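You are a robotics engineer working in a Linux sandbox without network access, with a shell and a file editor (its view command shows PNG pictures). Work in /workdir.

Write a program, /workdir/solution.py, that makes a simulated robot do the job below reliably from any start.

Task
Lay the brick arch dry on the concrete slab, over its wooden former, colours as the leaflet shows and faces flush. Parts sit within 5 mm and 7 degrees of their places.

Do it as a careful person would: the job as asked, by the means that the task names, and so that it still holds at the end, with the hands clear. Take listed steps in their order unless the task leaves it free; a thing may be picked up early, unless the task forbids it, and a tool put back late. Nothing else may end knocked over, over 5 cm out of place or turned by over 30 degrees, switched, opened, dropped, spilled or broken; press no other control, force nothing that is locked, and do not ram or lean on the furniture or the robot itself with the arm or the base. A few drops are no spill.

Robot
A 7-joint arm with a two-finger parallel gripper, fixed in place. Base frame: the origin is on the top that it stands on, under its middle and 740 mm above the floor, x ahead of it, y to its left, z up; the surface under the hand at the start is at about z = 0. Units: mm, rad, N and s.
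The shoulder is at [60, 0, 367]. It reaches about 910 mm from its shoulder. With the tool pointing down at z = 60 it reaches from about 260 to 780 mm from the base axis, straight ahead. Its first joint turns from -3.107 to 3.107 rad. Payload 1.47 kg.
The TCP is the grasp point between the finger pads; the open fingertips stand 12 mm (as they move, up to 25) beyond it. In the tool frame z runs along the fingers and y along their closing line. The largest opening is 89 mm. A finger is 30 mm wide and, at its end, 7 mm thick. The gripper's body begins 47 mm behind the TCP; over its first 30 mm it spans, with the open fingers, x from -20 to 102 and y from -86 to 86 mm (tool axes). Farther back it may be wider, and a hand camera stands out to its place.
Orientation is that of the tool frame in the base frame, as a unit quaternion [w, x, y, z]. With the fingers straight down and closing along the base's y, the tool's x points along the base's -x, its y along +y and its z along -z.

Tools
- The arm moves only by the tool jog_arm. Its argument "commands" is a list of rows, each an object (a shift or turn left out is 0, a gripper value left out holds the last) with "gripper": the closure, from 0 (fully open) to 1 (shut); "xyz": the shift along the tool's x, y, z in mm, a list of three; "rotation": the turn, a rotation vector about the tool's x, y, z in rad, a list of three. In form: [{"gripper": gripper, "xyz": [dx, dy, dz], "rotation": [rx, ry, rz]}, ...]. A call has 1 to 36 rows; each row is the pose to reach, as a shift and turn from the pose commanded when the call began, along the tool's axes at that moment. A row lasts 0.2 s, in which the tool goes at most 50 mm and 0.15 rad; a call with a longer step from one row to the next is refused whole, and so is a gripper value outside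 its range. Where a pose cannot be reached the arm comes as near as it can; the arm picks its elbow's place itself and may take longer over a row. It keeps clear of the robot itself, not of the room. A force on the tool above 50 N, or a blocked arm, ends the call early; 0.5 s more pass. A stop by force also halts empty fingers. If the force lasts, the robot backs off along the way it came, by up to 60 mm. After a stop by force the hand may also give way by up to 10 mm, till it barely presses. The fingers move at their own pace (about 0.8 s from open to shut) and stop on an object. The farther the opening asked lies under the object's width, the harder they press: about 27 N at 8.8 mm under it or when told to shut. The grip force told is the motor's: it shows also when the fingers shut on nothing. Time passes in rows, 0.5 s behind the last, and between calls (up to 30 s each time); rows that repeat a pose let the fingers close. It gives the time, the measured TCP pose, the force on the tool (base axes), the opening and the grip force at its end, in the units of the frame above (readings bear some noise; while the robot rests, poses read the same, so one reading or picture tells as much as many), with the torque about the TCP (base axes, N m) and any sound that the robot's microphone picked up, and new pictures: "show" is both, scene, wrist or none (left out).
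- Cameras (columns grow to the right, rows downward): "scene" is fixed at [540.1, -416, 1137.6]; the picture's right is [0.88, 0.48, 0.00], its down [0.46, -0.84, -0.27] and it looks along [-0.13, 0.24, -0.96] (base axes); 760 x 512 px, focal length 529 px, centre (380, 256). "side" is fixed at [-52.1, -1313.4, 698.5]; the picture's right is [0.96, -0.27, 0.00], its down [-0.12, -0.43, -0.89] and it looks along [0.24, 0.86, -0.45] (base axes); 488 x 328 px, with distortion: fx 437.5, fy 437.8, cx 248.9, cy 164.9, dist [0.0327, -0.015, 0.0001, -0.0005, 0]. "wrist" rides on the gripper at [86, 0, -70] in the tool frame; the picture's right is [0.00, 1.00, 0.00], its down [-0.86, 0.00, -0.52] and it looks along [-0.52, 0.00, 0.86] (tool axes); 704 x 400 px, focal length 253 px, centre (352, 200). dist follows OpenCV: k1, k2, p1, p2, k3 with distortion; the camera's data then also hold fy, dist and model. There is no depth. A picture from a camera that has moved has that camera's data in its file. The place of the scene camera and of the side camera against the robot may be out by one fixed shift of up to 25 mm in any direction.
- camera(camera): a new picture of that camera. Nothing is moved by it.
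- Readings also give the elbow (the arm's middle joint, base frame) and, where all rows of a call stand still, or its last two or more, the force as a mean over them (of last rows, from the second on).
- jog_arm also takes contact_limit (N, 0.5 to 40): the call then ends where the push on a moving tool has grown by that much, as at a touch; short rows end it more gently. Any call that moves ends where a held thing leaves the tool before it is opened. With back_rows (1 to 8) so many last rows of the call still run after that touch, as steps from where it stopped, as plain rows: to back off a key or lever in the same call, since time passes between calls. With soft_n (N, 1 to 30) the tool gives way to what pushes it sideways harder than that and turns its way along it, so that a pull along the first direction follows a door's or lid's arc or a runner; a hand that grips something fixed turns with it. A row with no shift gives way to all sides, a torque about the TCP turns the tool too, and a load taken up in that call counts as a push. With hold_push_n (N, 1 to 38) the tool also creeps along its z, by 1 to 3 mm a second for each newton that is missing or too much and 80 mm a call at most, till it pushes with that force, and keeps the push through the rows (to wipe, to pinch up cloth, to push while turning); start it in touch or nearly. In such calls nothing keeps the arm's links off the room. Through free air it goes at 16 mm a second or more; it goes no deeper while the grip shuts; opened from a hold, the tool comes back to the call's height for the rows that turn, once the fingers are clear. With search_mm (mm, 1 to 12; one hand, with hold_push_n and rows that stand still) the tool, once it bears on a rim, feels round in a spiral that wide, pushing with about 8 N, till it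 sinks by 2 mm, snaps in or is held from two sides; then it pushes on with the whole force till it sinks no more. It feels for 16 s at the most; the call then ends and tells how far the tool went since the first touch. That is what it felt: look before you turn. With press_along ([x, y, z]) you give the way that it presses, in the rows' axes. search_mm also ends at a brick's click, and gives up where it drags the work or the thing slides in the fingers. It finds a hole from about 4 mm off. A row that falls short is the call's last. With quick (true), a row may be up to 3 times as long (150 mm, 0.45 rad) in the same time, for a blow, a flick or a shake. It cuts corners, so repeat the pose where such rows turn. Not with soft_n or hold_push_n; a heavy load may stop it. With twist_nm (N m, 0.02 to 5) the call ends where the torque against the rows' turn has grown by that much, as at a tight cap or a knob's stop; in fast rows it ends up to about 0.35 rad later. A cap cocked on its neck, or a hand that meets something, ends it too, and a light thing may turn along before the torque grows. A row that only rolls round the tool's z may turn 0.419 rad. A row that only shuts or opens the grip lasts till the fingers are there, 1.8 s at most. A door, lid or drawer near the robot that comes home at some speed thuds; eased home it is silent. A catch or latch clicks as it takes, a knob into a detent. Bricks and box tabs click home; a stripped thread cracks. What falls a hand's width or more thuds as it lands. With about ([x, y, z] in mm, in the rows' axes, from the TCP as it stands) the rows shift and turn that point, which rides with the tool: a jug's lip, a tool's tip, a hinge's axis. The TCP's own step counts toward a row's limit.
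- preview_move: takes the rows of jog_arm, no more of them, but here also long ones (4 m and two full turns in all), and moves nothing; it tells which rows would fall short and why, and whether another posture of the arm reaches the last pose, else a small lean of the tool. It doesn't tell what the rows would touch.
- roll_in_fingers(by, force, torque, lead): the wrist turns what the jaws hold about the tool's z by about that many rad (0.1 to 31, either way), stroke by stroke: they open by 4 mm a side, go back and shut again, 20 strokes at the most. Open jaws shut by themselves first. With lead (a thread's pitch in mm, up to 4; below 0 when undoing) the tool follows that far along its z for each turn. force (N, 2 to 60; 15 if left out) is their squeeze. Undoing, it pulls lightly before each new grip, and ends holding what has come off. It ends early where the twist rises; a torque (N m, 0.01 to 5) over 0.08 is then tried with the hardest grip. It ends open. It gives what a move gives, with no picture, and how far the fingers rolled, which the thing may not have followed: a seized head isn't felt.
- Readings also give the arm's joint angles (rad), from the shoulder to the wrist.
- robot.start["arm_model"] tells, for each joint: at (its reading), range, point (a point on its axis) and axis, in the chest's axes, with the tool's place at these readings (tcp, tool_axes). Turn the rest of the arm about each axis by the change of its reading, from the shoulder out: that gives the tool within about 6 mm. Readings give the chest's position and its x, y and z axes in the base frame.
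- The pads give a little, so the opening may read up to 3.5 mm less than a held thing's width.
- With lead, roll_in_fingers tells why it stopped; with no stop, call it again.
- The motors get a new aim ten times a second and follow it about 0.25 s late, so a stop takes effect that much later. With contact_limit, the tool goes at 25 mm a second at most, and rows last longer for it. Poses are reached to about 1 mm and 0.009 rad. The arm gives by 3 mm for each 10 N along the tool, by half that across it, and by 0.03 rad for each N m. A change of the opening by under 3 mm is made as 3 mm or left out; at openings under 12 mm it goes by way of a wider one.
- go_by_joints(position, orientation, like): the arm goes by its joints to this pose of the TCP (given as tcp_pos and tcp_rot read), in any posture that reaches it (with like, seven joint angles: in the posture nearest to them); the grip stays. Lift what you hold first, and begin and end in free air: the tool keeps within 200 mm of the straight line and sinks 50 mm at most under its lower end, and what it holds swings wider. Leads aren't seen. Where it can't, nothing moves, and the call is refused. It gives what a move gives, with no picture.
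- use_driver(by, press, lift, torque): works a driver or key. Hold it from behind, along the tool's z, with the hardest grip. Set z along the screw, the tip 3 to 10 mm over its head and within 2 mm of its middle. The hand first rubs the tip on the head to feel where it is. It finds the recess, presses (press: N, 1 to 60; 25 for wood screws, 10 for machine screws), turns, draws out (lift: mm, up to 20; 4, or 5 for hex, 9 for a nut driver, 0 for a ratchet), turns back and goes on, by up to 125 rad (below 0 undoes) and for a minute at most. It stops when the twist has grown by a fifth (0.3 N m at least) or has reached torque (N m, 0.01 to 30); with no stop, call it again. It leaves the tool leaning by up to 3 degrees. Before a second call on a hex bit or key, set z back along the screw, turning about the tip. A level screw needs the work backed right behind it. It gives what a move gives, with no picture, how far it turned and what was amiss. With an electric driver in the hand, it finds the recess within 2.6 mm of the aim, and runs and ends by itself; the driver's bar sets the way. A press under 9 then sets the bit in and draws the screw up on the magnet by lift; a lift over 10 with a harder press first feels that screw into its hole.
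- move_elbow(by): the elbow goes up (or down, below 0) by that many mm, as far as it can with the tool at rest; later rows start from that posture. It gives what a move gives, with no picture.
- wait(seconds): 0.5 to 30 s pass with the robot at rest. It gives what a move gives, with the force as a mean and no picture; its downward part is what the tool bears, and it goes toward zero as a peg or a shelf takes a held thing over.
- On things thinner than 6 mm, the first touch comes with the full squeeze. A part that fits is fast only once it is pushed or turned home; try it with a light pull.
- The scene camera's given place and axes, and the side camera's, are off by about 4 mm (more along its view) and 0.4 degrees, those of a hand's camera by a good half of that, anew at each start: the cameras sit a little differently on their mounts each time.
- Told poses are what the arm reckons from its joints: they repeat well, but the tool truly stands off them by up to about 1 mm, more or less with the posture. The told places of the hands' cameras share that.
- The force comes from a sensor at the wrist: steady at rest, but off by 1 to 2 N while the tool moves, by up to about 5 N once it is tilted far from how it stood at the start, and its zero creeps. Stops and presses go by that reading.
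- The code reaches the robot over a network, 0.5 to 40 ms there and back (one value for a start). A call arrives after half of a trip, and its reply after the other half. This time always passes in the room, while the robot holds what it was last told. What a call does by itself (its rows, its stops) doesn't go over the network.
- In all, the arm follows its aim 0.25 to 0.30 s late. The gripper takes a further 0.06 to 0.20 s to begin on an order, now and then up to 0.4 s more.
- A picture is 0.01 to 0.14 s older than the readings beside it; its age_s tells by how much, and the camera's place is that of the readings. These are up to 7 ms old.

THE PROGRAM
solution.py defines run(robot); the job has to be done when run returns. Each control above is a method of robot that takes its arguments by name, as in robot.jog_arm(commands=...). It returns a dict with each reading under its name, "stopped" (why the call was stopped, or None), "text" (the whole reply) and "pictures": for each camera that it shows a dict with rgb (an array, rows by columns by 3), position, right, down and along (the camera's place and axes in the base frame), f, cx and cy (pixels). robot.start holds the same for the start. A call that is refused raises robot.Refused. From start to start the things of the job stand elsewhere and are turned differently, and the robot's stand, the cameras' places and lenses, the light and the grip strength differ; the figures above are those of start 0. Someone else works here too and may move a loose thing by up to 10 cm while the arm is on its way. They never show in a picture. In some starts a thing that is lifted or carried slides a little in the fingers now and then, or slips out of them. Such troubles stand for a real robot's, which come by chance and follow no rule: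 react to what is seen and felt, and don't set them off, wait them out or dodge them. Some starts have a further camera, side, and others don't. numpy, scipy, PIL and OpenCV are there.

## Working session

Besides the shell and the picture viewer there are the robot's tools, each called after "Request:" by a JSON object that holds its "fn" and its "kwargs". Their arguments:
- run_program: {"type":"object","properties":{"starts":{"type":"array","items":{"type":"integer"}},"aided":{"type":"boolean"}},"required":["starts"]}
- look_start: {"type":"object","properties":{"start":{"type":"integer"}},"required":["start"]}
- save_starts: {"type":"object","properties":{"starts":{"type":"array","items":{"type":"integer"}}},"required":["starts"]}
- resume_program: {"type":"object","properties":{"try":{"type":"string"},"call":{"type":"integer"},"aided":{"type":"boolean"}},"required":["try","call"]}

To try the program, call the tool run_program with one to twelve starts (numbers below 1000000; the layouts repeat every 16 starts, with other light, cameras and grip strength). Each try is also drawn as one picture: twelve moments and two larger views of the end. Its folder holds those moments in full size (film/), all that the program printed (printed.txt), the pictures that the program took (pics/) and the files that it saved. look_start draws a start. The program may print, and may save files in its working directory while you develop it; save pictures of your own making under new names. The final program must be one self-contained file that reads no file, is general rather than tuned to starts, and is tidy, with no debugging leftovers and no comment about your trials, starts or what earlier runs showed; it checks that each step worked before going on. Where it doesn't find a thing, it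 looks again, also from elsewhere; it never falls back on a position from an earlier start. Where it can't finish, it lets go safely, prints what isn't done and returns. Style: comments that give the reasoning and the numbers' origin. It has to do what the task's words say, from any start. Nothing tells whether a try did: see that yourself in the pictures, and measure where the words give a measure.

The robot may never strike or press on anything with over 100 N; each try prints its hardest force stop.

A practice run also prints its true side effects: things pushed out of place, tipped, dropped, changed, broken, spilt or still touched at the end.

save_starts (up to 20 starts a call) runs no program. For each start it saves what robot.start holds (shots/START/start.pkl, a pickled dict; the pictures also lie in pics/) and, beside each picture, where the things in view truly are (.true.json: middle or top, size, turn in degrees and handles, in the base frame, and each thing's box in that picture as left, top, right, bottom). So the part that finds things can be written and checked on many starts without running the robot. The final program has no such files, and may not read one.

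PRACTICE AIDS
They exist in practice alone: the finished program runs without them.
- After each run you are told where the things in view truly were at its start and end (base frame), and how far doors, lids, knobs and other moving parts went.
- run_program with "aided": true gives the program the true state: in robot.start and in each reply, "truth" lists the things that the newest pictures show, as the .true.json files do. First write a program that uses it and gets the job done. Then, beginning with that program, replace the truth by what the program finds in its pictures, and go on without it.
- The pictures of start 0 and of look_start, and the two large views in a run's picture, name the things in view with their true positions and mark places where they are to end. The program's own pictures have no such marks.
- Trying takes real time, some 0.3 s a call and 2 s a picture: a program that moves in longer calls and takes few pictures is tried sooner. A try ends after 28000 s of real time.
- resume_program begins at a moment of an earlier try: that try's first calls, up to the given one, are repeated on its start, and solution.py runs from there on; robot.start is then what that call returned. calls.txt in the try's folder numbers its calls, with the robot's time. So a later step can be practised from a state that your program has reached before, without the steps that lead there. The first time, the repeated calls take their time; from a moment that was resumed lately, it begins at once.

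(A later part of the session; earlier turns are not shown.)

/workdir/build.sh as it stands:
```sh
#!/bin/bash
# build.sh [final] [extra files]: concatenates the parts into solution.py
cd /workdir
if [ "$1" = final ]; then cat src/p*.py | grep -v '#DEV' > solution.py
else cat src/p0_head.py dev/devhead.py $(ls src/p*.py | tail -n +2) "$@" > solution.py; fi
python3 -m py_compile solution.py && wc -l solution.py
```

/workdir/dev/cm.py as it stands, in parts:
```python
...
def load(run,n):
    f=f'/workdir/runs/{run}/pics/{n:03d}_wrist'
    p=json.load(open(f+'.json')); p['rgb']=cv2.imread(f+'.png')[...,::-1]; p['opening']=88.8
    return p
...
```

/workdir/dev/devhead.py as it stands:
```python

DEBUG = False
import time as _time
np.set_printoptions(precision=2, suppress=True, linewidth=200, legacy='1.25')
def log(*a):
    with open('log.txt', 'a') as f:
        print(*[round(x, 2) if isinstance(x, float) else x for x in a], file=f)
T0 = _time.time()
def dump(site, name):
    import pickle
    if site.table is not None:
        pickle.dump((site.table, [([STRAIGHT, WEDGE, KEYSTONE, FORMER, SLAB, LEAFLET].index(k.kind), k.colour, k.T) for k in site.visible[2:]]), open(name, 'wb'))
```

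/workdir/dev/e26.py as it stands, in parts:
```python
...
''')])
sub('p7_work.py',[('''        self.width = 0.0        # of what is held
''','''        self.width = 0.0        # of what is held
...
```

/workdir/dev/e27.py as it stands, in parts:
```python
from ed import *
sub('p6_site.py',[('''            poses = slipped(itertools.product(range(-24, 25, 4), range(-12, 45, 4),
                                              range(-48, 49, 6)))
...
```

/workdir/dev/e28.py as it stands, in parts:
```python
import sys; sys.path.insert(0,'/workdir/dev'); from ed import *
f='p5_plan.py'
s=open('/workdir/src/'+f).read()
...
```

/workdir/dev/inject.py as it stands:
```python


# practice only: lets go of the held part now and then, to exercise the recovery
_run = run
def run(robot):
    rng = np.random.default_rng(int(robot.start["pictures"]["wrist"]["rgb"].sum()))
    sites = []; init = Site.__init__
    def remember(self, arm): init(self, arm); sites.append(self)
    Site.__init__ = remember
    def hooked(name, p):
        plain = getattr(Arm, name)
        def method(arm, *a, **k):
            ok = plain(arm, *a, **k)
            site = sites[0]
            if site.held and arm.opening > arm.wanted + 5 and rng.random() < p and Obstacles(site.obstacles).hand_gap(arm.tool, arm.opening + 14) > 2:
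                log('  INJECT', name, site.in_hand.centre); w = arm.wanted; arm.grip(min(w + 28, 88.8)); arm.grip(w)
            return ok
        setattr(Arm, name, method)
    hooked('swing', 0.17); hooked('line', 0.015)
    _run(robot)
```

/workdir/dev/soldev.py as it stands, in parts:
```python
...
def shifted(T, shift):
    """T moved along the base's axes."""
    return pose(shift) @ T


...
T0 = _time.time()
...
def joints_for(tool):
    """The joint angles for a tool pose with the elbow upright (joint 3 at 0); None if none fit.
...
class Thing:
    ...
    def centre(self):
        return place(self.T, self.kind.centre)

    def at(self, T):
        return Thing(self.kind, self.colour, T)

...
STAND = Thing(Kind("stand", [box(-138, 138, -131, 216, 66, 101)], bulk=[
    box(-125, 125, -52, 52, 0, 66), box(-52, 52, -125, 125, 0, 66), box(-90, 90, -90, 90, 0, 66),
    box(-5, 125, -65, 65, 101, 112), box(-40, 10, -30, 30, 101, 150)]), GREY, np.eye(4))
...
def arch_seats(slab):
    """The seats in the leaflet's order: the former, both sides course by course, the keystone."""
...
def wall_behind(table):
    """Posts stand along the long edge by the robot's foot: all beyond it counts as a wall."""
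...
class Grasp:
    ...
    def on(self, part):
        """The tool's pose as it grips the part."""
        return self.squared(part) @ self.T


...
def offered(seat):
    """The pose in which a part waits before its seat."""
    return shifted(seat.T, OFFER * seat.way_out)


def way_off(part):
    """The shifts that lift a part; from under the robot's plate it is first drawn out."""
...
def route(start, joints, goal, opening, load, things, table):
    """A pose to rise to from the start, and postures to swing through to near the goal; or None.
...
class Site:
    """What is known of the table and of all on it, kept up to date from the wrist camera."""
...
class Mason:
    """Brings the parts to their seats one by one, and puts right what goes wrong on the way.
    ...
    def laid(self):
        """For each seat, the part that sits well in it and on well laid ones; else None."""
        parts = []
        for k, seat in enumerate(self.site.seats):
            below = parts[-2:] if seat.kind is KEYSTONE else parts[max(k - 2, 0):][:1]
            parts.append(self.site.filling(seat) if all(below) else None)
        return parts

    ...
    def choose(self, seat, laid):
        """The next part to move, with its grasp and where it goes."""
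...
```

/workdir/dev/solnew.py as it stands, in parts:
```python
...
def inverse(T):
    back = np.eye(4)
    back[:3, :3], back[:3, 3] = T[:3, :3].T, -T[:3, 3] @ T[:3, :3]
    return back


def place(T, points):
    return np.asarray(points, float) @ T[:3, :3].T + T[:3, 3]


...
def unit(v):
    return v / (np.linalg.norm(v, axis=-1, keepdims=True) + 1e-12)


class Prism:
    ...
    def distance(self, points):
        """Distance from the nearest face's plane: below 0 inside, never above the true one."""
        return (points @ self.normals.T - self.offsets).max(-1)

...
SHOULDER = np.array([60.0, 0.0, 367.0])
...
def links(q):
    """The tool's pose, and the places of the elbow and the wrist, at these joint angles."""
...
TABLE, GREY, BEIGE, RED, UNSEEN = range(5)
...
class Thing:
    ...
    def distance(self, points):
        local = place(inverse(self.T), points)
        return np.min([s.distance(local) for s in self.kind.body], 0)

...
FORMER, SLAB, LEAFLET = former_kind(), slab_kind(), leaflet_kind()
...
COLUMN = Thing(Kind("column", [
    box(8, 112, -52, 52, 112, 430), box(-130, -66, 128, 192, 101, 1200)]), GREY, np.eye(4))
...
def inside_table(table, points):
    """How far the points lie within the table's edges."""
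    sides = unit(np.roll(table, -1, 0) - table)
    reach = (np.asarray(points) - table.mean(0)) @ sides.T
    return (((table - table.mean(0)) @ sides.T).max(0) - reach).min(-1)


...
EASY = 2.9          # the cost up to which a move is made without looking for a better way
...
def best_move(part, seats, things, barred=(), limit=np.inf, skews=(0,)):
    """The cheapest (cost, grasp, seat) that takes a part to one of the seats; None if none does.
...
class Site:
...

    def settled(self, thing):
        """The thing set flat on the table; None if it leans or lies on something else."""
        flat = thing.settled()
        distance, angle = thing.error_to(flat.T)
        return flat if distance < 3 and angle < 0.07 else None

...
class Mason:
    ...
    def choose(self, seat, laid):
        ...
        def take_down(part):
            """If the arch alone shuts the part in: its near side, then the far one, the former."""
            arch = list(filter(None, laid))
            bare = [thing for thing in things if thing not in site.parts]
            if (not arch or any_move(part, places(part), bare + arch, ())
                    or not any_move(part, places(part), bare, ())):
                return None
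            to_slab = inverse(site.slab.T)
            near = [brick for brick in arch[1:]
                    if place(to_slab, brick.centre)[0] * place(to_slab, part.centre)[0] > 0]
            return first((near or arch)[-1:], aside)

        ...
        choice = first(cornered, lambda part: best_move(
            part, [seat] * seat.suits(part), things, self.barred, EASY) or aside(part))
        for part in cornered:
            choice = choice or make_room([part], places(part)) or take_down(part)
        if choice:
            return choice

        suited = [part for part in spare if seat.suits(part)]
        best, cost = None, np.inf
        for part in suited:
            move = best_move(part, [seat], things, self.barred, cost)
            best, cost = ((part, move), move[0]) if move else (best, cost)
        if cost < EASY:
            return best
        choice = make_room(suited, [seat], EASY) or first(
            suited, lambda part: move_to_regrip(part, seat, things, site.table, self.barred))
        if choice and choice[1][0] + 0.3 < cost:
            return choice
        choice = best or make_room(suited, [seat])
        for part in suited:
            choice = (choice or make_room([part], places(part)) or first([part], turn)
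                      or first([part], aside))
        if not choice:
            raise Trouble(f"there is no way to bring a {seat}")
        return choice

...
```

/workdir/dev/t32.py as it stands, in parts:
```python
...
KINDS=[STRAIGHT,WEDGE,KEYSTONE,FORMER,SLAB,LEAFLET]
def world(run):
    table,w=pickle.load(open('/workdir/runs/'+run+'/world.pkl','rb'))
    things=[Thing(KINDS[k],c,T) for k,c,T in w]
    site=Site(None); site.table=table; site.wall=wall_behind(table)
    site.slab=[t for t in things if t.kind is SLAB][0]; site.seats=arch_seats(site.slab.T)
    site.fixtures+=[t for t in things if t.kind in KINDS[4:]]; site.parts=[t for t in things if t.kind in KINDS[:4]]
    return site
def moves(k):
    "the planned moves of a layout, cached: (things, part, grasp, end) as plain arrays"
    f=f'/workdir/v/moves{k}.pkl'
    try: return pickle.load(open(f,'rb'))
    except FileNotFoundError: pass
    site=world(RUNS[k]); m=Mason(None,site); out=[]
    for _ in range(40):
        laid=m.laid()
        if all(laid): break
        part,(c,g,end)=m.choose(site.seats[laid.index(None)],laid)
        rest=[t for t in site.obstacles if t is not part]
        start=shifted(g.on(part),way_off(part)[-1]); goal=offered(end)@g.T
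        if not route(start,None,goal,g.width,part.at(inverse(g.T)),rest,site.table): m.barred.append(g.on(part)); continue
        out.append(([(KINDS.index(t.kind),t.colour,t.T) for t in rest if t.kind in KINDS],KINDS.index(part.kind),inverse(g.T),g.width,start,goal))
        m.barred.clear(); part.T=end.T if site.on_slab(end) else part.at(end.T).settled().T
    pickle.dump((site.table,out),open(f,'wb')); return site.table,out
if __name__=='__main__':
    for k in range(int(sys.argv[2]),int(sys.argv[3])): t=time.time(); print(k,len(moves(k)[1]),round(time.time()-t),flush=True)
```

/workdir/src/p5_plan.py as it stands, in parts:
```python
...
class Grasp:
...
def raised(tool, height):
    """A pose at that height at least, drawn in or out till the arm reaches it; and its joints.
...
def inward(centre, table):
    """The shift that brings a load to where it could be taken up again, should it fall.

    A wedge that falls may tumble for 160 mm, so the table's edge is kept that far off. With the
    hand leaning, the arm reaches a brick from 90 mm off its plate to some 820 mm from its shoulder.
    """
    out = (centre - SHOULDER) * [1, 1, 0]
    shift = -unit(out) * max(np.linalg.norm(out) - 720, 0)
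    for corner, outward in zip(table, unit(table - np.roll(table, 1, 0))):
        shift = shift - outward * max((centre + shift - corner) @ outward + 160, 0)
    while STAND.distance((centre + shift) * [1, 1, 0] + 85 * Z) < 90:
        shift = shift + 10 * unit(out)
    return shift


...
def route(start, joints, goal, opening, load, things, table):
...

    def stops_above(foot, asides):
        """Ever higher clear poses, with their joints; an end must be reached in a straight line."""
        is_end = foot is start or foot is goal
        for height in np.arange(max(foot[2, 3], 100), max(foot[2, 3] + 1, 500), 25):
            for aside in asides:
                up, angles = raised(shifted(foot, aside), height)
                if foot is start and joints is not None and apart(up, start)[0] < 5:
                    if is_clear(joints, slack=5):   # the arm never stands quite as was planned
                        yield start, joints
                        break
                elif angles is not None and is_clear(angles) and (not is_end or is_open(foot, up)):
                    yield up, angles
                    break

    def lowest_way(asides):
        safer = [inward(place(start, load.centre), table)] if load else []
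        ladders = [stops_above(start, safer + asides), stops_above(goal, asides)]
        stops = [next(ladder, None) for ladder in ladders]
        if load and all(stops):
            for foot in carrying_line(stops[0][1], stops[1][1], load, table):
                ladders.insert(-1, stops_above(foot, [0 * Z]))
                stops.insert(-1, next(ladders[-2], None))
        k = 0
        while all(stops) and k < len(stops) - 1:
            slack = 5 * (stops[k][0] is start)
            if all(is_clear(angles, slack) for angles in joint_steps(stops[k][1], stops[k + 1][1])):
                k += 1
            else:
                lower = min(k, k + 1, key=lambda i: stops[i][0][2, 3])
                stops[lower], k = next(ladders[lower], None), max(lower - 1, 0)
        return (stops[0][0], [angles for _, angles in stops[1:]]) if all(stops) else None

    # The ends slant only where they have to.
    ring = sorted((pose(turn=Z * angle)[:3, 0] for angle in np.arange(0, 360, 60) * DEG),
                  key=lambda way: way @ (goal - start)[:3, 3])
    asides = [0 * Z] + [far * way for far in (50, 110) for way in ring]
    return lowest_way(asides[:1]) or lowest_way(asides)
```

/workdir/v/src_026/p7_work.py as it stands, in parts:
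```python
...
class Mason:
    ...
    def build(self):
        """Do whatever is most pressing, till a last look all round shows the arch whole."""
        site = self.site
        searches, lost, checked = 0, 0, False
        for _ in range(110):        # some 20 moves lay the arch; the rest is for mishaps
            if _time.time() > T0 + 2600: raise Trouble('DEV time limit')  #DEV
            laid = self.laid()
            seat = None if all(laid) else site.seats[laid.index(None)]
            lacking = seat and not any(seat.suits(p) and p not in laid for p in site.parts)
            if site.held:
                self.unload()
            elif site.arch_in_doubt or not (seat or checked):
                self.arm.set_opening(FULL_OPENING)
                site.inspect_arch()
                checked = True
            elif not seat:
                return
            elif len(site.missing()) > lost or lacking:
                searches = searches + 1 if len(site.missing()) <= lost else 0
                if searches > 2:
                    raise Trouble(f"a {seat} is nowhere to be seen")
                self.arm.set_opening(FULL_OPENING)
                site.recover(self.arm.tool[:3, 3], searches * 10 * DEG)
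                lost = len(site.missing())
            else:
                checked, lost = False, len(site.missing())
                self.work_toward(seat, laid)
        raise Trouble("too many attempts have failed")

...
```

View /workdir/v/a.png

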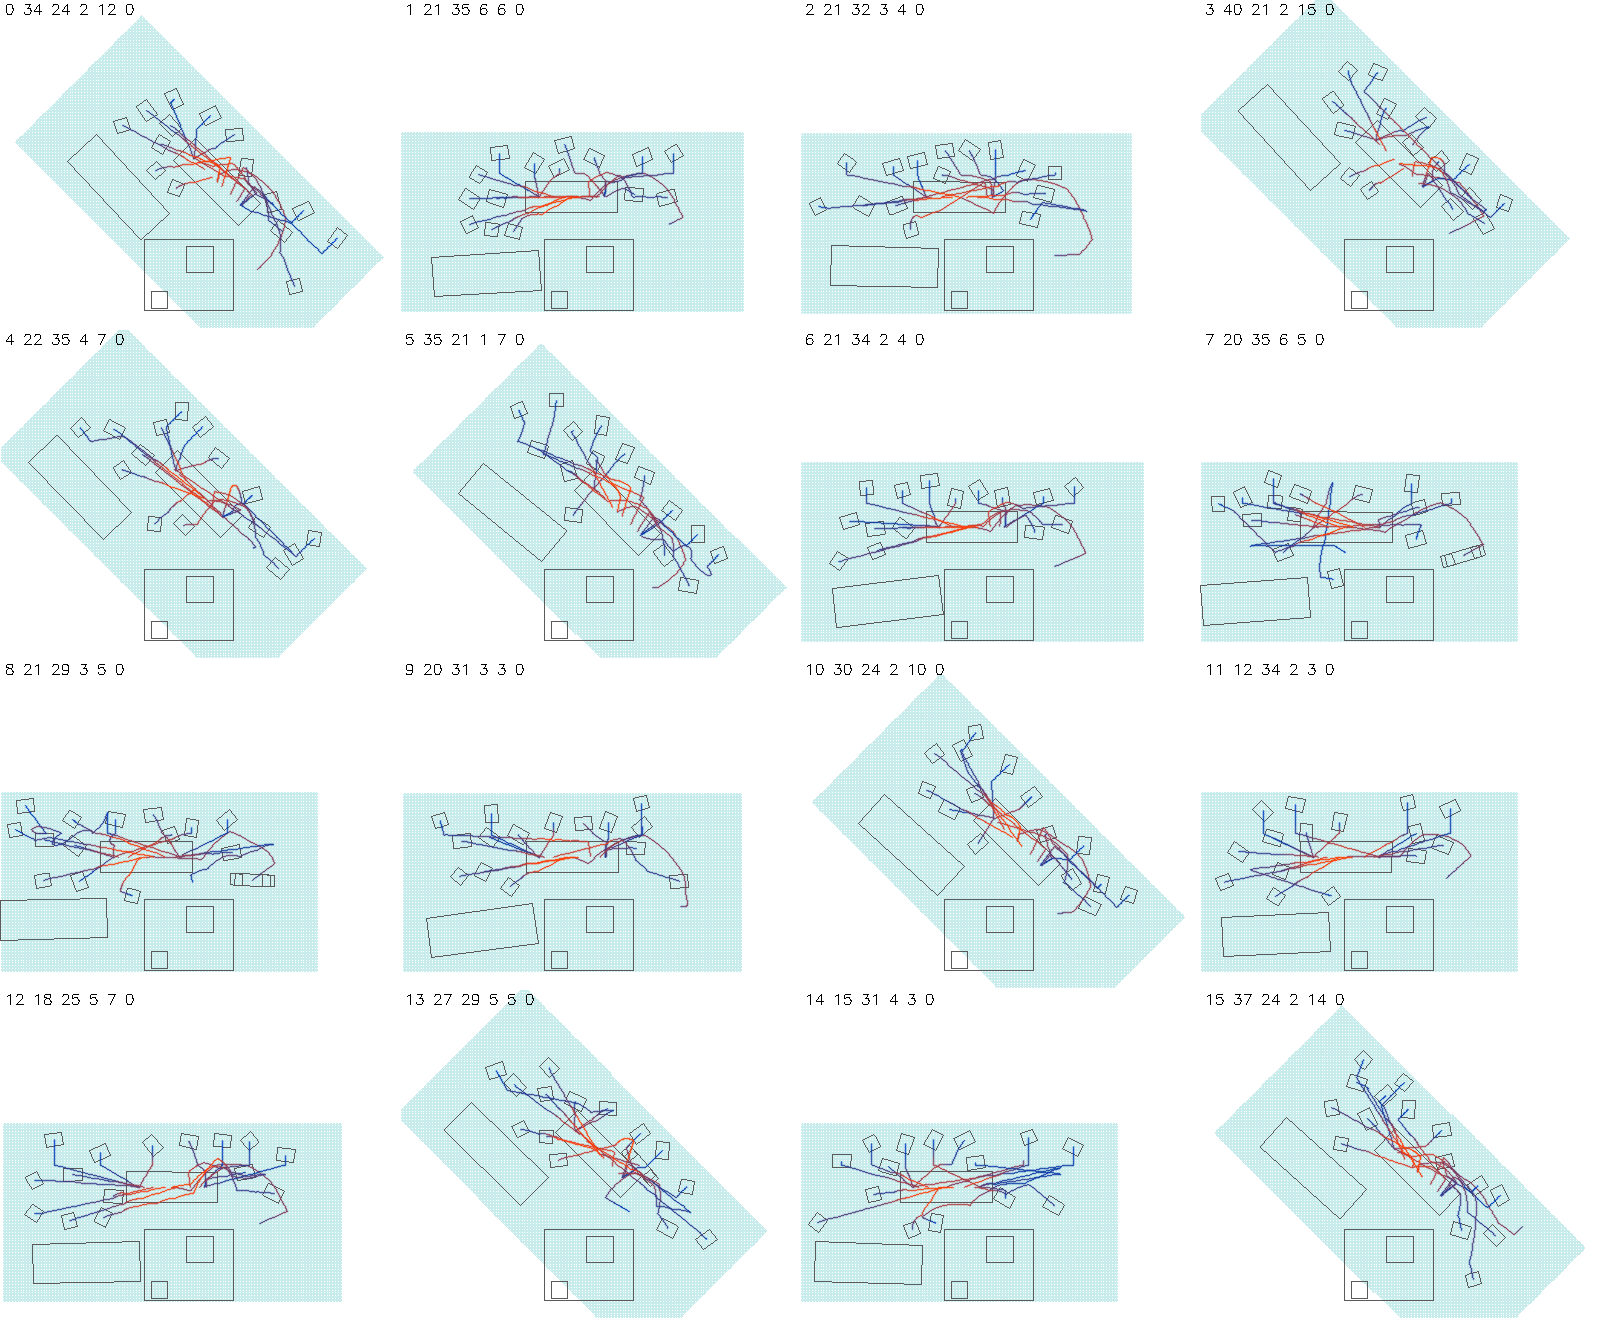

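```bash
cd /workdir && cat > dev/t34.py <<'E'
import sys; sys.path.insert(0,'/workdir/dev'); from t32 import *
n=c=0
for k in range(16):
    table,ms=moves(k); out=[]
    for j,(ts,kind,held,width,start,goal) in enumerate(ms):
        slab=next(Thing(KINDS[a],c_,T) for a,c_,T in ts if KINDS[a] is SLAB); load=Thing(KINDS[kind],RED,held)
        a,b=(place(inverse(slab.T),place(T,load.centre)) for T in (start,goal)); s=np.sign(slab.T[:3,1]@slab.centre)
        n+=1
        if a[0]*b[0]<0 and abs(b[0])>45 and abs(a[0])>40: c+=1; out.append(f'{j}{"SWKF"[kind]}({a[0]:.0f},{s*a[1]:.0f})>({b[0]:.0f},{s*b[1]:.0f})')
    print(k,len(ms),*out)
print(c,n)
E
python3 dev/t34.py solnew
```

```text
0 16 7W(-212,97)>(134,-0) 8W(288,28)>(-134,0) 9W(-318,42)>(109,-0) 10W(396,3)>(-109,0)
1 16 9W(-375,-2)>(109,-0) 10W(403,-6)>(-109,-0)
2 17 5S(-260,105)>(129,0) 6S(56,182)>(-129,-0) 8W(68,87)>(-134,-0) 10W(190,-128)>(-109,0) 11W(-375,97)>(72,0)
3 18 16K(-313,195)>(369,114)
4 17 7W(-262,74)>(134,-0) 8W(266,-47)>(-134,0) 9W(-428,11)>(109,0) 10W(416,-56)>(-109,-0)
5 18 7W(-251,9)>(134,-0) 13W(365,-45)>(-72,-0)
6 16 9W(-356,10)>(109,-0) 10W(374,-94)>(-109,-0)
7 19 5S(-62,131)>(129,-0) 7S(406,117)>(-129,-0) 9S(378,-74)>(-129,-0) 10W(-273,-46)>(134,-0) 15W(181,131)>(-72,0)
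8 19 4S(-175,115)>(129,-0) 6S(154,176)>(-129,-0) 13W(-96,87)>(72,-0) 14W(292,149)>(-72,-0)
9 16 11W(-273,211)>(72,-0) 12W(518,144)>(-72,-0)
10 17 9W(-382,24)>(109,0) 10W(252,17)>(-109,-0)
11 17 2S(198,207)>(-129,-0)
12 17 12K(-269,-118)>(368,52)
13 18 3S(534,61)>(-129,0) 6S(-96,-129)>(129,0) 13W(-195,-98)>(72,0) 14W(334,153)>(-72,0)
14 18 2S(51,186)>(-129,-0) 3S(-71,185)>(129,-0) 6S(-497,158)>(129,0) 7S(41,-141)>(-447,76)
15 17 3S(-205,129)>(129,-0) 4S(200,150)>(-129,-0) 9W(-391,39)>(109,-0) 10W(290,-134)>(-109,-0)
47 276
```

```bash
cd /workdir && cat > dev/e29.py <<'E'
import sys; sys.path.insert(0,'/workdir/dev'); from ed import *
sub('p6_site.py',[('''    def settled(self, thing):
''','''    def same_side(self, a, b):
        """Whether two things lie toward the same end of the slab."""
        return np.prod(place(inverse(self.slab.T), [a.centre, b.centre])[:, 0]) > 0

    def settled(self, thing):
''')])
sub('p7_work.py',[('''            to_slab = inverse(site.slab.T)
            near = [brick for brick in arch[1:]
                    if place(to_slab, brick.centre)[0] * place(to_slab, part.centre)[0] > 0]
''','''            near = [brick for brick in arch[1:] if site.same_side(brick, part)]
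'''),
('''        best, cost = None, np.inf
        for part in suited:
            move = best_move(part, [seat], things, self.barred, cost)
            best, cost = ((part, move), move[0]) if move else (best, cost)
        if cost < EASY:
            return best
''','''        best, cost = None, np.inf
        for near in (True, False):
            # From the far side a part is carried over the whole arch, so it must be much easier.
            limit = cost - 0.8 * (cost < EASY)
            for part in suited:
                if site.same_side(part, seat) == near and (
                        move := best_move(part, [seat], things, self.barred, min(cost, limit))):
                    best, cost = (part, move), move[0]
        if cost < EASY:
            return best
''')])
E
python3 dev/e29.py && ./build.sh >/dev/null; cp solution.py dev/solnew.py; cp v/final_026.py solution.py; mkdir -p v/mold && mv v/moves*.pkl v/mold/
sed -i "s/out.append((\[(KINDS.index(t.kind)/COSTS.append(round(float(c),1)); out.append(([(KINDS.index(t.kind)/; s/^def world(run):/COSTS=[]\ndef world(run):/; s/round(time.time()-t),flush=True)/round(time.time()-t),*COSTS,flush=True); COSTS.clear()/" dev/t32.py
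(OMP_NUM_THREADS=1 python3 dev/t32.py solnew 0 8 > v/m0.txt 2>&1 &) ; OMP_NUM_THREADS=1 timeout 560 python3 dev/t32.py solnew 8 16; sleep 25; cat v/m0.txt; python3 dev/t34.py solnew;  python3 dev/t33.py solnew
```

```text
8 19 32 1.1 0.3 1.1 1.1 1.6 4.0 0.9 0.8 0.8 0.3 0.4 0.5 0.4 0.5 0.4 0.3 2.2 0.4 0.3
9 16 12 0.3 1.1 1.1 0.8 0.8 0.8 0.8 0.2 0.2 0.4 0.4 0.6 0.5 0.3 0.5 0.3
10 17 17 0.2 1.2 1.1 0.8 0.8 0.8 0.8 0.3 0.2 0.9 0.4 0.7 0.6 0.4 1.4 1.0 0.3
11 17 20 0.3 1.1 1.4 0.8 1.0 0.8 1.0 0.3 0.3 0.5 0.4 0.5 0.5 0.4 0.5 0.9 0.3
12 17 11 0.2 1.1 1.1 0.8 0.8 0.9 0.9 0.2 1.4 0.4 0.4 0.5 0.4 0.6 0.5 0.5 0.3
13 18 20 0.8 0.1 1.1 1.4 0.8 0.8 1.4 3.1 0.8 0.3 0.2 0.4 0.7 0.5 0.5 0.4 0.4 0.4
14 18 25 0.2 1.1 1.2 0.9 1.8 0.9 0.8 2.1 0.9 0.2 0.7 0.5 0.4 0.5 0.6 0.3 0.4 0.4
15 17 14 0.3 1.1 1.1 1.3 0.8 0.8 0.8 0.3 0.3 0.9 0.4 0.5 0.6 0.5 1.2 1.1 0.3
0 16 17 0.3 1.6 1.1 0.8 0.9 0.8 0.9 1.0 0.5 0.5 0.4 0.6 0.6 0.3 0.4 0.2
1 16 13 0.3 1.1 1.1 0.9 0.8 0.7 0.8 0.3 0.2 0.8 0.4 0.6 0.6 0.4 0.5 0.2
2 17 19 0.4 1.1 1.1 0.8 0.8 1.1 0.8 0.3 1.3 0.4 0.4 0.4 1.5 0.7 0.3 0.6 0.3
3 18 26 0.3 1.1 1.1 0.8 0.8 0.9 1.5 0.8 0.2 0.2 0.4 0.4 0.6 0.6 0.3 0.3 1.1 0.3
4 17 18 2.0 1.5 1.1 0.8 0.8 0.8 1.9 0.5 0.2 0.7 0.4 0.6 0.6 0.3 0.4 2.1 0.3
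5 18 23 0.3 1.1 1.1 0.8 0.9 0.8 0.8 0.4 1.4 0.4 0.4 1.9 1.9 0.6 0.4 1.7 0.5 0.2
6 16 13 0.2 1.1 1.1 0.8 0.8 0.9 0.8 0.3 0.2 0.9 0.4 0.5 0.6 0.4 1.1 0.4
7 19 22 0.9 1.8 0.3 1.1 1.1 0.9 2.1 1.1 0.8 1.0 0.5 1.3 0.4 0.4 0.5 0.6 0.3 0.4 0.2
0 16
1 16
2 17
3 18 16K(-313,195)>(369,114)
4 17
5 18 7W(-251,9)>(134,-0) 13W(365,-45)>(-72,-0)
6 16
7 19 5S(-62,131)>(129,-0) 7S(406,117)>(-129,-0) 9S(378,-74)>(-129,-0) 10W(-273,-46)>(134,-0) 15W(181,131)>(-72,0)
8 19 4S(-175,115)>(129,-0) 6S(154,176)>(-129,-0)
9 16
10 17
11 17 6S(325,181)>(-129,-0)
12 17 12K(-269,-118)>(368,52)
13 18 3S(534,61)>(-129,0) 6S(-96,-129)>(129,0)
14 18 3S(-71,185)>(129,-0) 7S(41,-141)>(-447,76)
15 17
16 276
front over behind high+edge plate, mm per carry [108. 128.  15.  31.   0.] path 459 fails 0 hops 3.7 s 28
```

```bash
cd /workdir; cat > dev/t35.py <<'E'
# odd states from the stress runs: does the new route exist wherever the old one did?
import sys,glob,re; sys.path.insert(0,'/workdir/dev'); from t32 import *
import soldev as O
OK=[O.STRAIGHT,O.WEDGE,O.KEYSTONE,O.FORMER,O.SLAB,O.LEAFLET]
def old(t): return O.Thing(OK[KINDS.index(t.kind)],t.colour,t.T) if t.kind in KINDS else t if t.kind.name not in('stand','column') else (O.STAND if t is STAND else O.COLUMN)
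files=sorted(glob.glob('runs/01[68]*/state*.pkl')+glob.glob('runs/025*/state*.pkl')+glob.glob('runs/013_start12/state*.pkl'))[int(sys.argv[2])::int(sys.argv[3])]
n=0; T0=time.time(); worst=0
for f in files:
    if time.time()-T0>520: break
    table,w=pickle.load(open(f,'rb')); things=[Thing(KINDS[k],c,T) for k,c,T in w]
    site=Site(None); site.table=table; site.wall=wall_behind(table)
    site.slab=[t for t in things if t.kind is SLAB][0]; site.seats=arch_seats(site.slab.T)
    site.fixtures+=[t for t in things if t.kind in KINDS[4:]]; site.parts=[t for t in things if t.kind in KINDS[:4]]
    m=Mason(None,site); laid=m.laid()
    try: part,(c,g,end)=m.choose(site.seats[laid.index(None)],laid)
    except Trouble: continue
    rest=[t for t in site.obstacles if t is not part]; start=shifted(g.on(part),way_off(part)[-1]); goal=offered(end)@g.T; load=part.at(inverse(g.T))
    t=time.time(); new=route(start,None,goal,g.width,load,rest,table); worst=max(worst,time.time()-t); n+=1
    spin=0
    if new: qs=np.array([joints_for(new[0]),*new[1]]); spin=abs(np.diff(qs,axis=0)).sum(0)-abs(qs[-1]-qs[0])
    if not new or spin.max()>2:
        was=O.route(start,None,goal,g.width,old(load),[old(t) for t in rest],table)
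        print(f[5:],str(part),part.centre.round(),end.centre.round(),'new',bool(new),np.round(spin,1),'old',bool(was),flush=True)
print(n,'of',len(files),'worst time',round(worst,1))
E
(OMP_NUM_THREADS=1 python3 dev/t35.py solnew 0 2 > v/m0.txt 2>&1 &) ; OMP_NUM_THREADS=1 timeout 570 python3 dev/t35.py solnew 1 2; sleep 8; cat v/m0.txt
```

```text
016_start302/state1668.pkl beige wedge brick [477. 502.  36.] [306. 329. 132.] new True [0.2 0.3 0.  0.3 3.3 0.  0. ] old True
016_start302/state924.pkl beige wedge brick [477. 502.  36.] [306. 329. 132.] new True [0.3 0.3 0.  0.3 3.4 0.  0. ] old True
016_start306/state66.pkl wooden former [  75. -212.  104.] [305. 159. 124.] new False 0 old True
018_start498/state74.pkl wooden former [  76. -212.  103.] [305. 159. 124.] new False 0 old True
025_start904/state288.pkl beige straight brick [505. 685.  15.] [481. 363.  15.] new True [0.9 0.6 0.  0.8 2.8 0.  2.2] old True
326 of 333 worst time 0.3
016_start303/state1391.pkl red wedge brick [ 215. -332.   25.] [ 162. -398.   36.] new True [0.  0.1 0.  0.2 4.6 0.5 3.1] old True
328 of 334 worst time 0.4
```

```bash
cd /workdir && cat > dev/t36.py <<'E'
import sys,glob,re; sys.path.insert(0,'/workdir/dev'); from t32 import *
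np.set_printoptions(precision=2,suppress=True,linewidth=160)
for f in sys.argv[2:]:
    table,w=pickle.load(open('runs/'+f,'rb')); things=[Thing(KINDS[k],c,T) for k,c,T in w]
    site=Site(None); site.table=table; site.wall=wall_behind(table)
    site.slab=[t for t in things if t.kind is SLAB][0]; site.seats=arch_seats(site.slab.T)
    site.fixtures+=[t for t in things if t.kind in KINDS[4:]]; site.parts=[t for t in things if t.kind in KINDS[:4]]
    m=Mason(None,site); laid=m.laid(); part,(c,g,end)=m.choose(site.seats[laid.index(None)],laid)
    rest=[t for t in site.obstacles if t is not part]; start=shifted(g.on(part),way_off(part)[-1]); goal=offered(end)@g.T; load=part.at(inverse(g.T))
    cl=S.carrying_line
    def spy(a,b,*r):
        print('ends',a,b)
        for T in cl(a,b,*r):
            up,q=raised(T,250); print('  foot',T[:3,3],T[:3,2],up[:3,3],q); yield T
    S.carrying_line=spy; way=route(start,None,goal,g.width,load,rest,table); S.carrying_line=cl
    print(f,way and np.array(way[1]))
E
python3 dev/t36.py solnew 016_start306/state66.pkl 016_start302/state924.pkl
```

```text
ends [-1.4  -0.37  0.    2.61 -0.17  1.01 -0.89] [ 0.48 -0.62  0.    2.82  0.2   0.87  1.92]
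  foot [ 114.29 -241.54    0.  ] [-0.12  0.03 -0.99] [ 134.03 -329.35  250.  ] [-1.29 -0.3   0.    2.57 -0.14  0.93 -0.63]
  foot [ 166.23 -217.12    0.  ] [-0.07  0.   -1.  ] [ 218.97 -324.91  250.  ] [-1.08 -0.23  0.    2.51 -0.08  0.9  -0.29]
  foot [ 225.86 -151.91    0.  ] [-0.03  0.01 -1.  ] [ 336.47 -253.22  250.  ] [-0.73 -0.19  0.    2.48 -0.02  0.88  0.18]
  foot [224.8  -42.99   0.  ] [ 0.01  0.03 -1.  ] [398.97 -88.42 250.  ] [-0.27 -0.3   0.    2.58  0.04  0.86  0.77]
  foot [237.46  28.12   0.  ] [ 0.03  0.07 -1.  ] [237.46  28.12 250.  ] [ 0.07 -1.21  0.    3.08  0.08  1.24  1.28]
  foot [270.58  93.04   0.  ] [ 0.03  0.12 -0.99] [270.58  93.04 250.  ] [ 0.32 -0.91  0.    2.99  0.13  1.01  1.66]
ends [-1.4  -0.37  0.    2.61 -0.17  1.01 -0.89] [ 0.48 -0.62  0.    2.82  0.2   0.87  1.92]
  foot [ 114.29 -241.54    0.  ] [-0.12  0.03 -0.99] [ 134.03 -329.35  250.  ] [-1.29 -0.3   0.    2.57 -0.14  0.93 -0.63]
  foot [ 166.23 -217.12    0.  ] [-0.07  0.   -1.  ] [ 218.97 -324.91  250.  ] [-1.08 -0.23  0.    2.51 -0.08  0.9  -0.29]
  foot [ 225.86 -151.91    0.  ] [-0.03  0.01 -1.  ] [ 336.47 -253.22  250.  ] [-0.73 -0.19  0.    2.48 -0.02  0.88  0.18]
  foot [224.8  -42.99   0.  ] [ 0.01  0.03 -1.  ] [398.97 -88.42 250.  ] [-0.27 -0.3   0.    2.58  0.04  0.86  0.77]
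  foot [237.46  28.12   0.  ] [ 0.03  0.07 -1.  ] [237.46  28.12 250.  ] [ 0.07 -1.21  0.    3.08  0.08  1.24  1.28]
  foot [270.58  93.04   0.  ] [ 0.03  0.12 -0.99] [270.58  93.04 250.  ] [ 0.32 -0.91  0.    2.99  0.13  1.01  1.66]
016_start306/state66.pkl None
ends [ 1.3   0.68  0.    1.9   1.61 -0.47  2.18] [ 1.12  0.53  0.    1.75 -0.29  1.52  2.8 ]
  foot [362.03 440.24   0.  ] [ 0.02  0.54 -0.84] [362.03 440.24 250.  ] [0.93 0.11 0.   2.29 0.92 0.4  2.2 ]
  foot [337.63 393.35   0.  ] [-0.26  0.04 -0.97] [337.63 393.35 250.  ] [0.86 0.22 0.   1.98 0.26 1.09 2.38]
016_start302/state924.pkl [[ 0.97  0.37  0.    2.23  1.4   0.3   1.72]
 [ 0.87  0.3   0.    2.03  0.28  0.97  2.35]
 [ 1.12  0.53  0.    1.75 -0.29  1.52  2.8 ]]
```

```bash
cd /workdir && cat > dev/e30.py <<'E'
import sys; sys.path.insert(0,'/workdir/dev'); from ed import *
sub('p5_plan.py',[('stops_above(foot, [0 * Z])','stops_above(foot, asides)'),
('''    hand leaning, the arm reaches a brick from 90 mm off its plate to some 820 mm from its shoulder.
    """
    out = (centre - SHOULDER) * [1, 1, 0]
    shift = -unit(out) * max(np.linalg.norm(out) - 720, 0)
''','''    hand leaning, the arm reaches a brick from 160 to 820 mm out; 100 mm of that are kept in hand.
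    """
    out = (centre - SHOULDER) * [1, 1, 0]
    shift = unit(out) * np.clip(np.linalg.norm(out), 260, 720) - out
'''),
('''    while STAND.distance((centre + shift) * [1, 1, 0] + 85 * Z) < 90:
        shift = shift + 10 * unit(out)
''',''),
("    # The ends slant only where they have to.","    # The stops lie to one side only where they have to.")])
E
python3 dev/e30.py && ./build.sh >/dev/null; cp solution.py dev/solnew.py; cp v/final_026.py solution.py
(OMP_NUM_THREADS=1 python3 dev/t35.py solnew 0 2 > v/m0.txt 2>&1 &) ; OMP_NUM_THREADS=1 timeout 500 python3 dev/t35.py solnew 1 2; sleep 8; cat v/m0.txt; python3 dev/t33.py solnew
```

```text
016_start302/state1668.pkl beige wedge brick [477. 502.  36.] [306. 329. 132.] new True [0.2 0.3 0.  0.3 3.3 0.  0. ] old True
016_start302/state924.pkl beige wedge brick [477. 502.  36.] [306. 329. 132.] new True [0.3 0.3 0.  0.3 3.4 0.  0. ] old True
025_start904/state288.pkl beige straight brick [505. 685.  15.] [481. 363.  15.] new True [0.9 0.6 0.  0.8 2.8 0.  2.2] old True
016_start303/state1391.pkl red wedge brick [ 215. -332.   25.] [ 162. -398.   36.] new True [0.  0.1 0.  0.2 4.6 0.5 3.1] old True
front over behind high+edge plate, mm per carry [108. 128.  13.  30.   0.] path 458 fails 0 hops 3.7 s 34
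```

View /workdir/v/a.png

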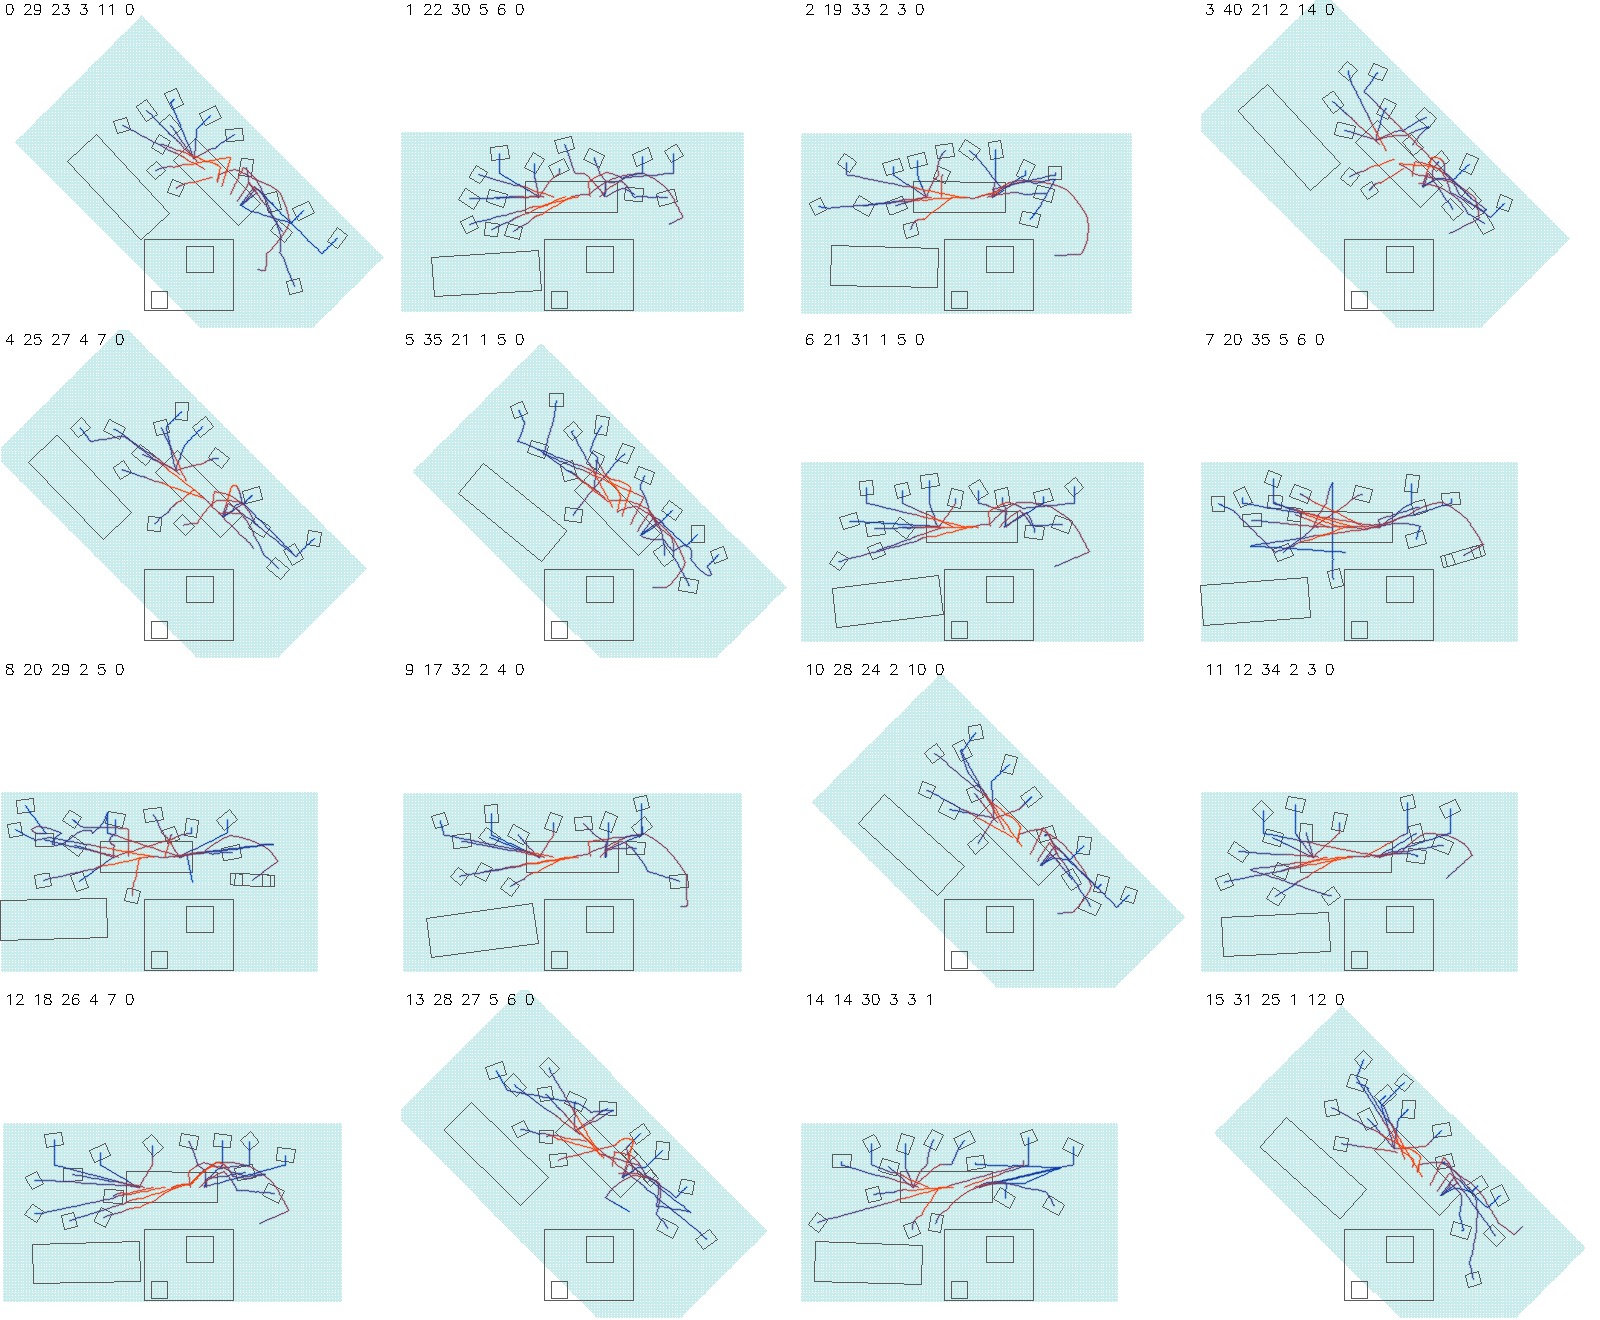

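```bash
cd /workdir && cat > dev/t37.py <<'E'
import sys; sys.path.insert(0,'/workdir/dev'); from t32 import *
tot={}
for k in range(16):
    table,ms=pickle.load(open(f'v/{sys.argv[2]}/moves{k}.pkl','rb'))
    for ts,kind,held,width,start,goal in ms:
        things=[wall_behind(table),STAND,COLUMN]+[Thing(KINDS[a],c,T) for a,c,T in ts]
        slab=next(t for t in things if t.kind is SLAB); load=Thing(KINDS[kind],RED,held)
        way=route(start,None,goal,width,load,things,table)
        qs=[joints_for(way[0]),*way[1]]; P=[place(start,load.centre)]
        for a,b in zip(qs,qs[1:]): P+=[place(links(q)[0],load.centre) for q in np.linspace(a,b,30)]
        P=np.array(P+[place(goal,load.centre)]); s=np.r_[0,np.cumsum(np.linalg.norm(np.diff(P,axis=0),axis=1))]; u=np.arange(0,s[-1],5); P=np.c_[[np.interp(u,s,P[:,i]) for i in range(3)]].T
        L=place(inverse(slab.T),P); edge=inside_table(table,P); over=(abs(L[:,0])<175)&(abs(L[:,1])<=40)
        name='SWKF'[kind]+('up' if abs((start@held)[2,2])>.8 and kind==1 else '')
        tot.setdefault(name,[]).append(5*np.array([len(u),((edge<130)&(P[:,2]>120)).sum(),((edge>=130)&(edge<170)&(P[:,2]>120)).sum(),over.sum(),(P[:,2]>200).sum()]))
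for k,v in tot.items(): print(k.ljust(4),len(v),'path, edge<130, 130..170, over arch, above 200:',np.mean(v,0).round())
E
python3 dev/t37.py soldev mold; echo; python3 dev/t37.py solnew .; python3 - <<'E'
import sys; sys.argv=['x','solnew']; sys.path.insert(0,'/workdir/dev'); from t32 import *
for k in (0,1,3,7):
    s=world(RUNS[k]); print(k,inside_table(s.table,s.slab.centre[None]))
E
./build.sh
```

```text
F    16 path, edge<130, 130..170, over arch, above 200: [657.  38. 119. 120. 516.]
S    103 path, edge<130, 130..170, over arch, above 200: [434.  71.  58. 122.  79.]
W    69 path, edge<130, 130..170, over arch, above 200: [442.   5.  69.  98. 176.]
Wup  67 path, edge<130, 130..170, over arch, above 200: [532.  85.  69. 121. 313.]
K    21 path, edge<130, 130..170, over arch, above 200: [634.  73.  91. 153. 367.]

F    16 path, edge<130, 130..170, over arch, above 200: [661.  11. 134. 165. 515.]
S    103 path, edge<130, 130..170, over arch, above 200: [420.  19.  57. 133.  63.]
W    69 path, edge<130, 130..170, over arch, above 200: [384.   1.  12.  93. 107.]
Wup  67 path, edge<130, 130..170, over arch, above 200: [489.   1.  70. 131. 228.]
K    21 path, edge<130, 130..170, over arch, above 200: [632.   1.  65. 189. 342.]
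0 [250.58]
1 [252.13]
3 [262.68]
7 [253.45]
2315 solution.py
```

```bash
cd /workdir && sed -i "s/hooked('swing', 0.17); hooked('line', 0.015)/hooked('swing', 0.09)/" dev/inject.py && sed -i 's/T0 + 2600/T0 + 4500/' src/p7_work.py && ./build.sh dev/inject.py
```

```text
2335 solution.py
```

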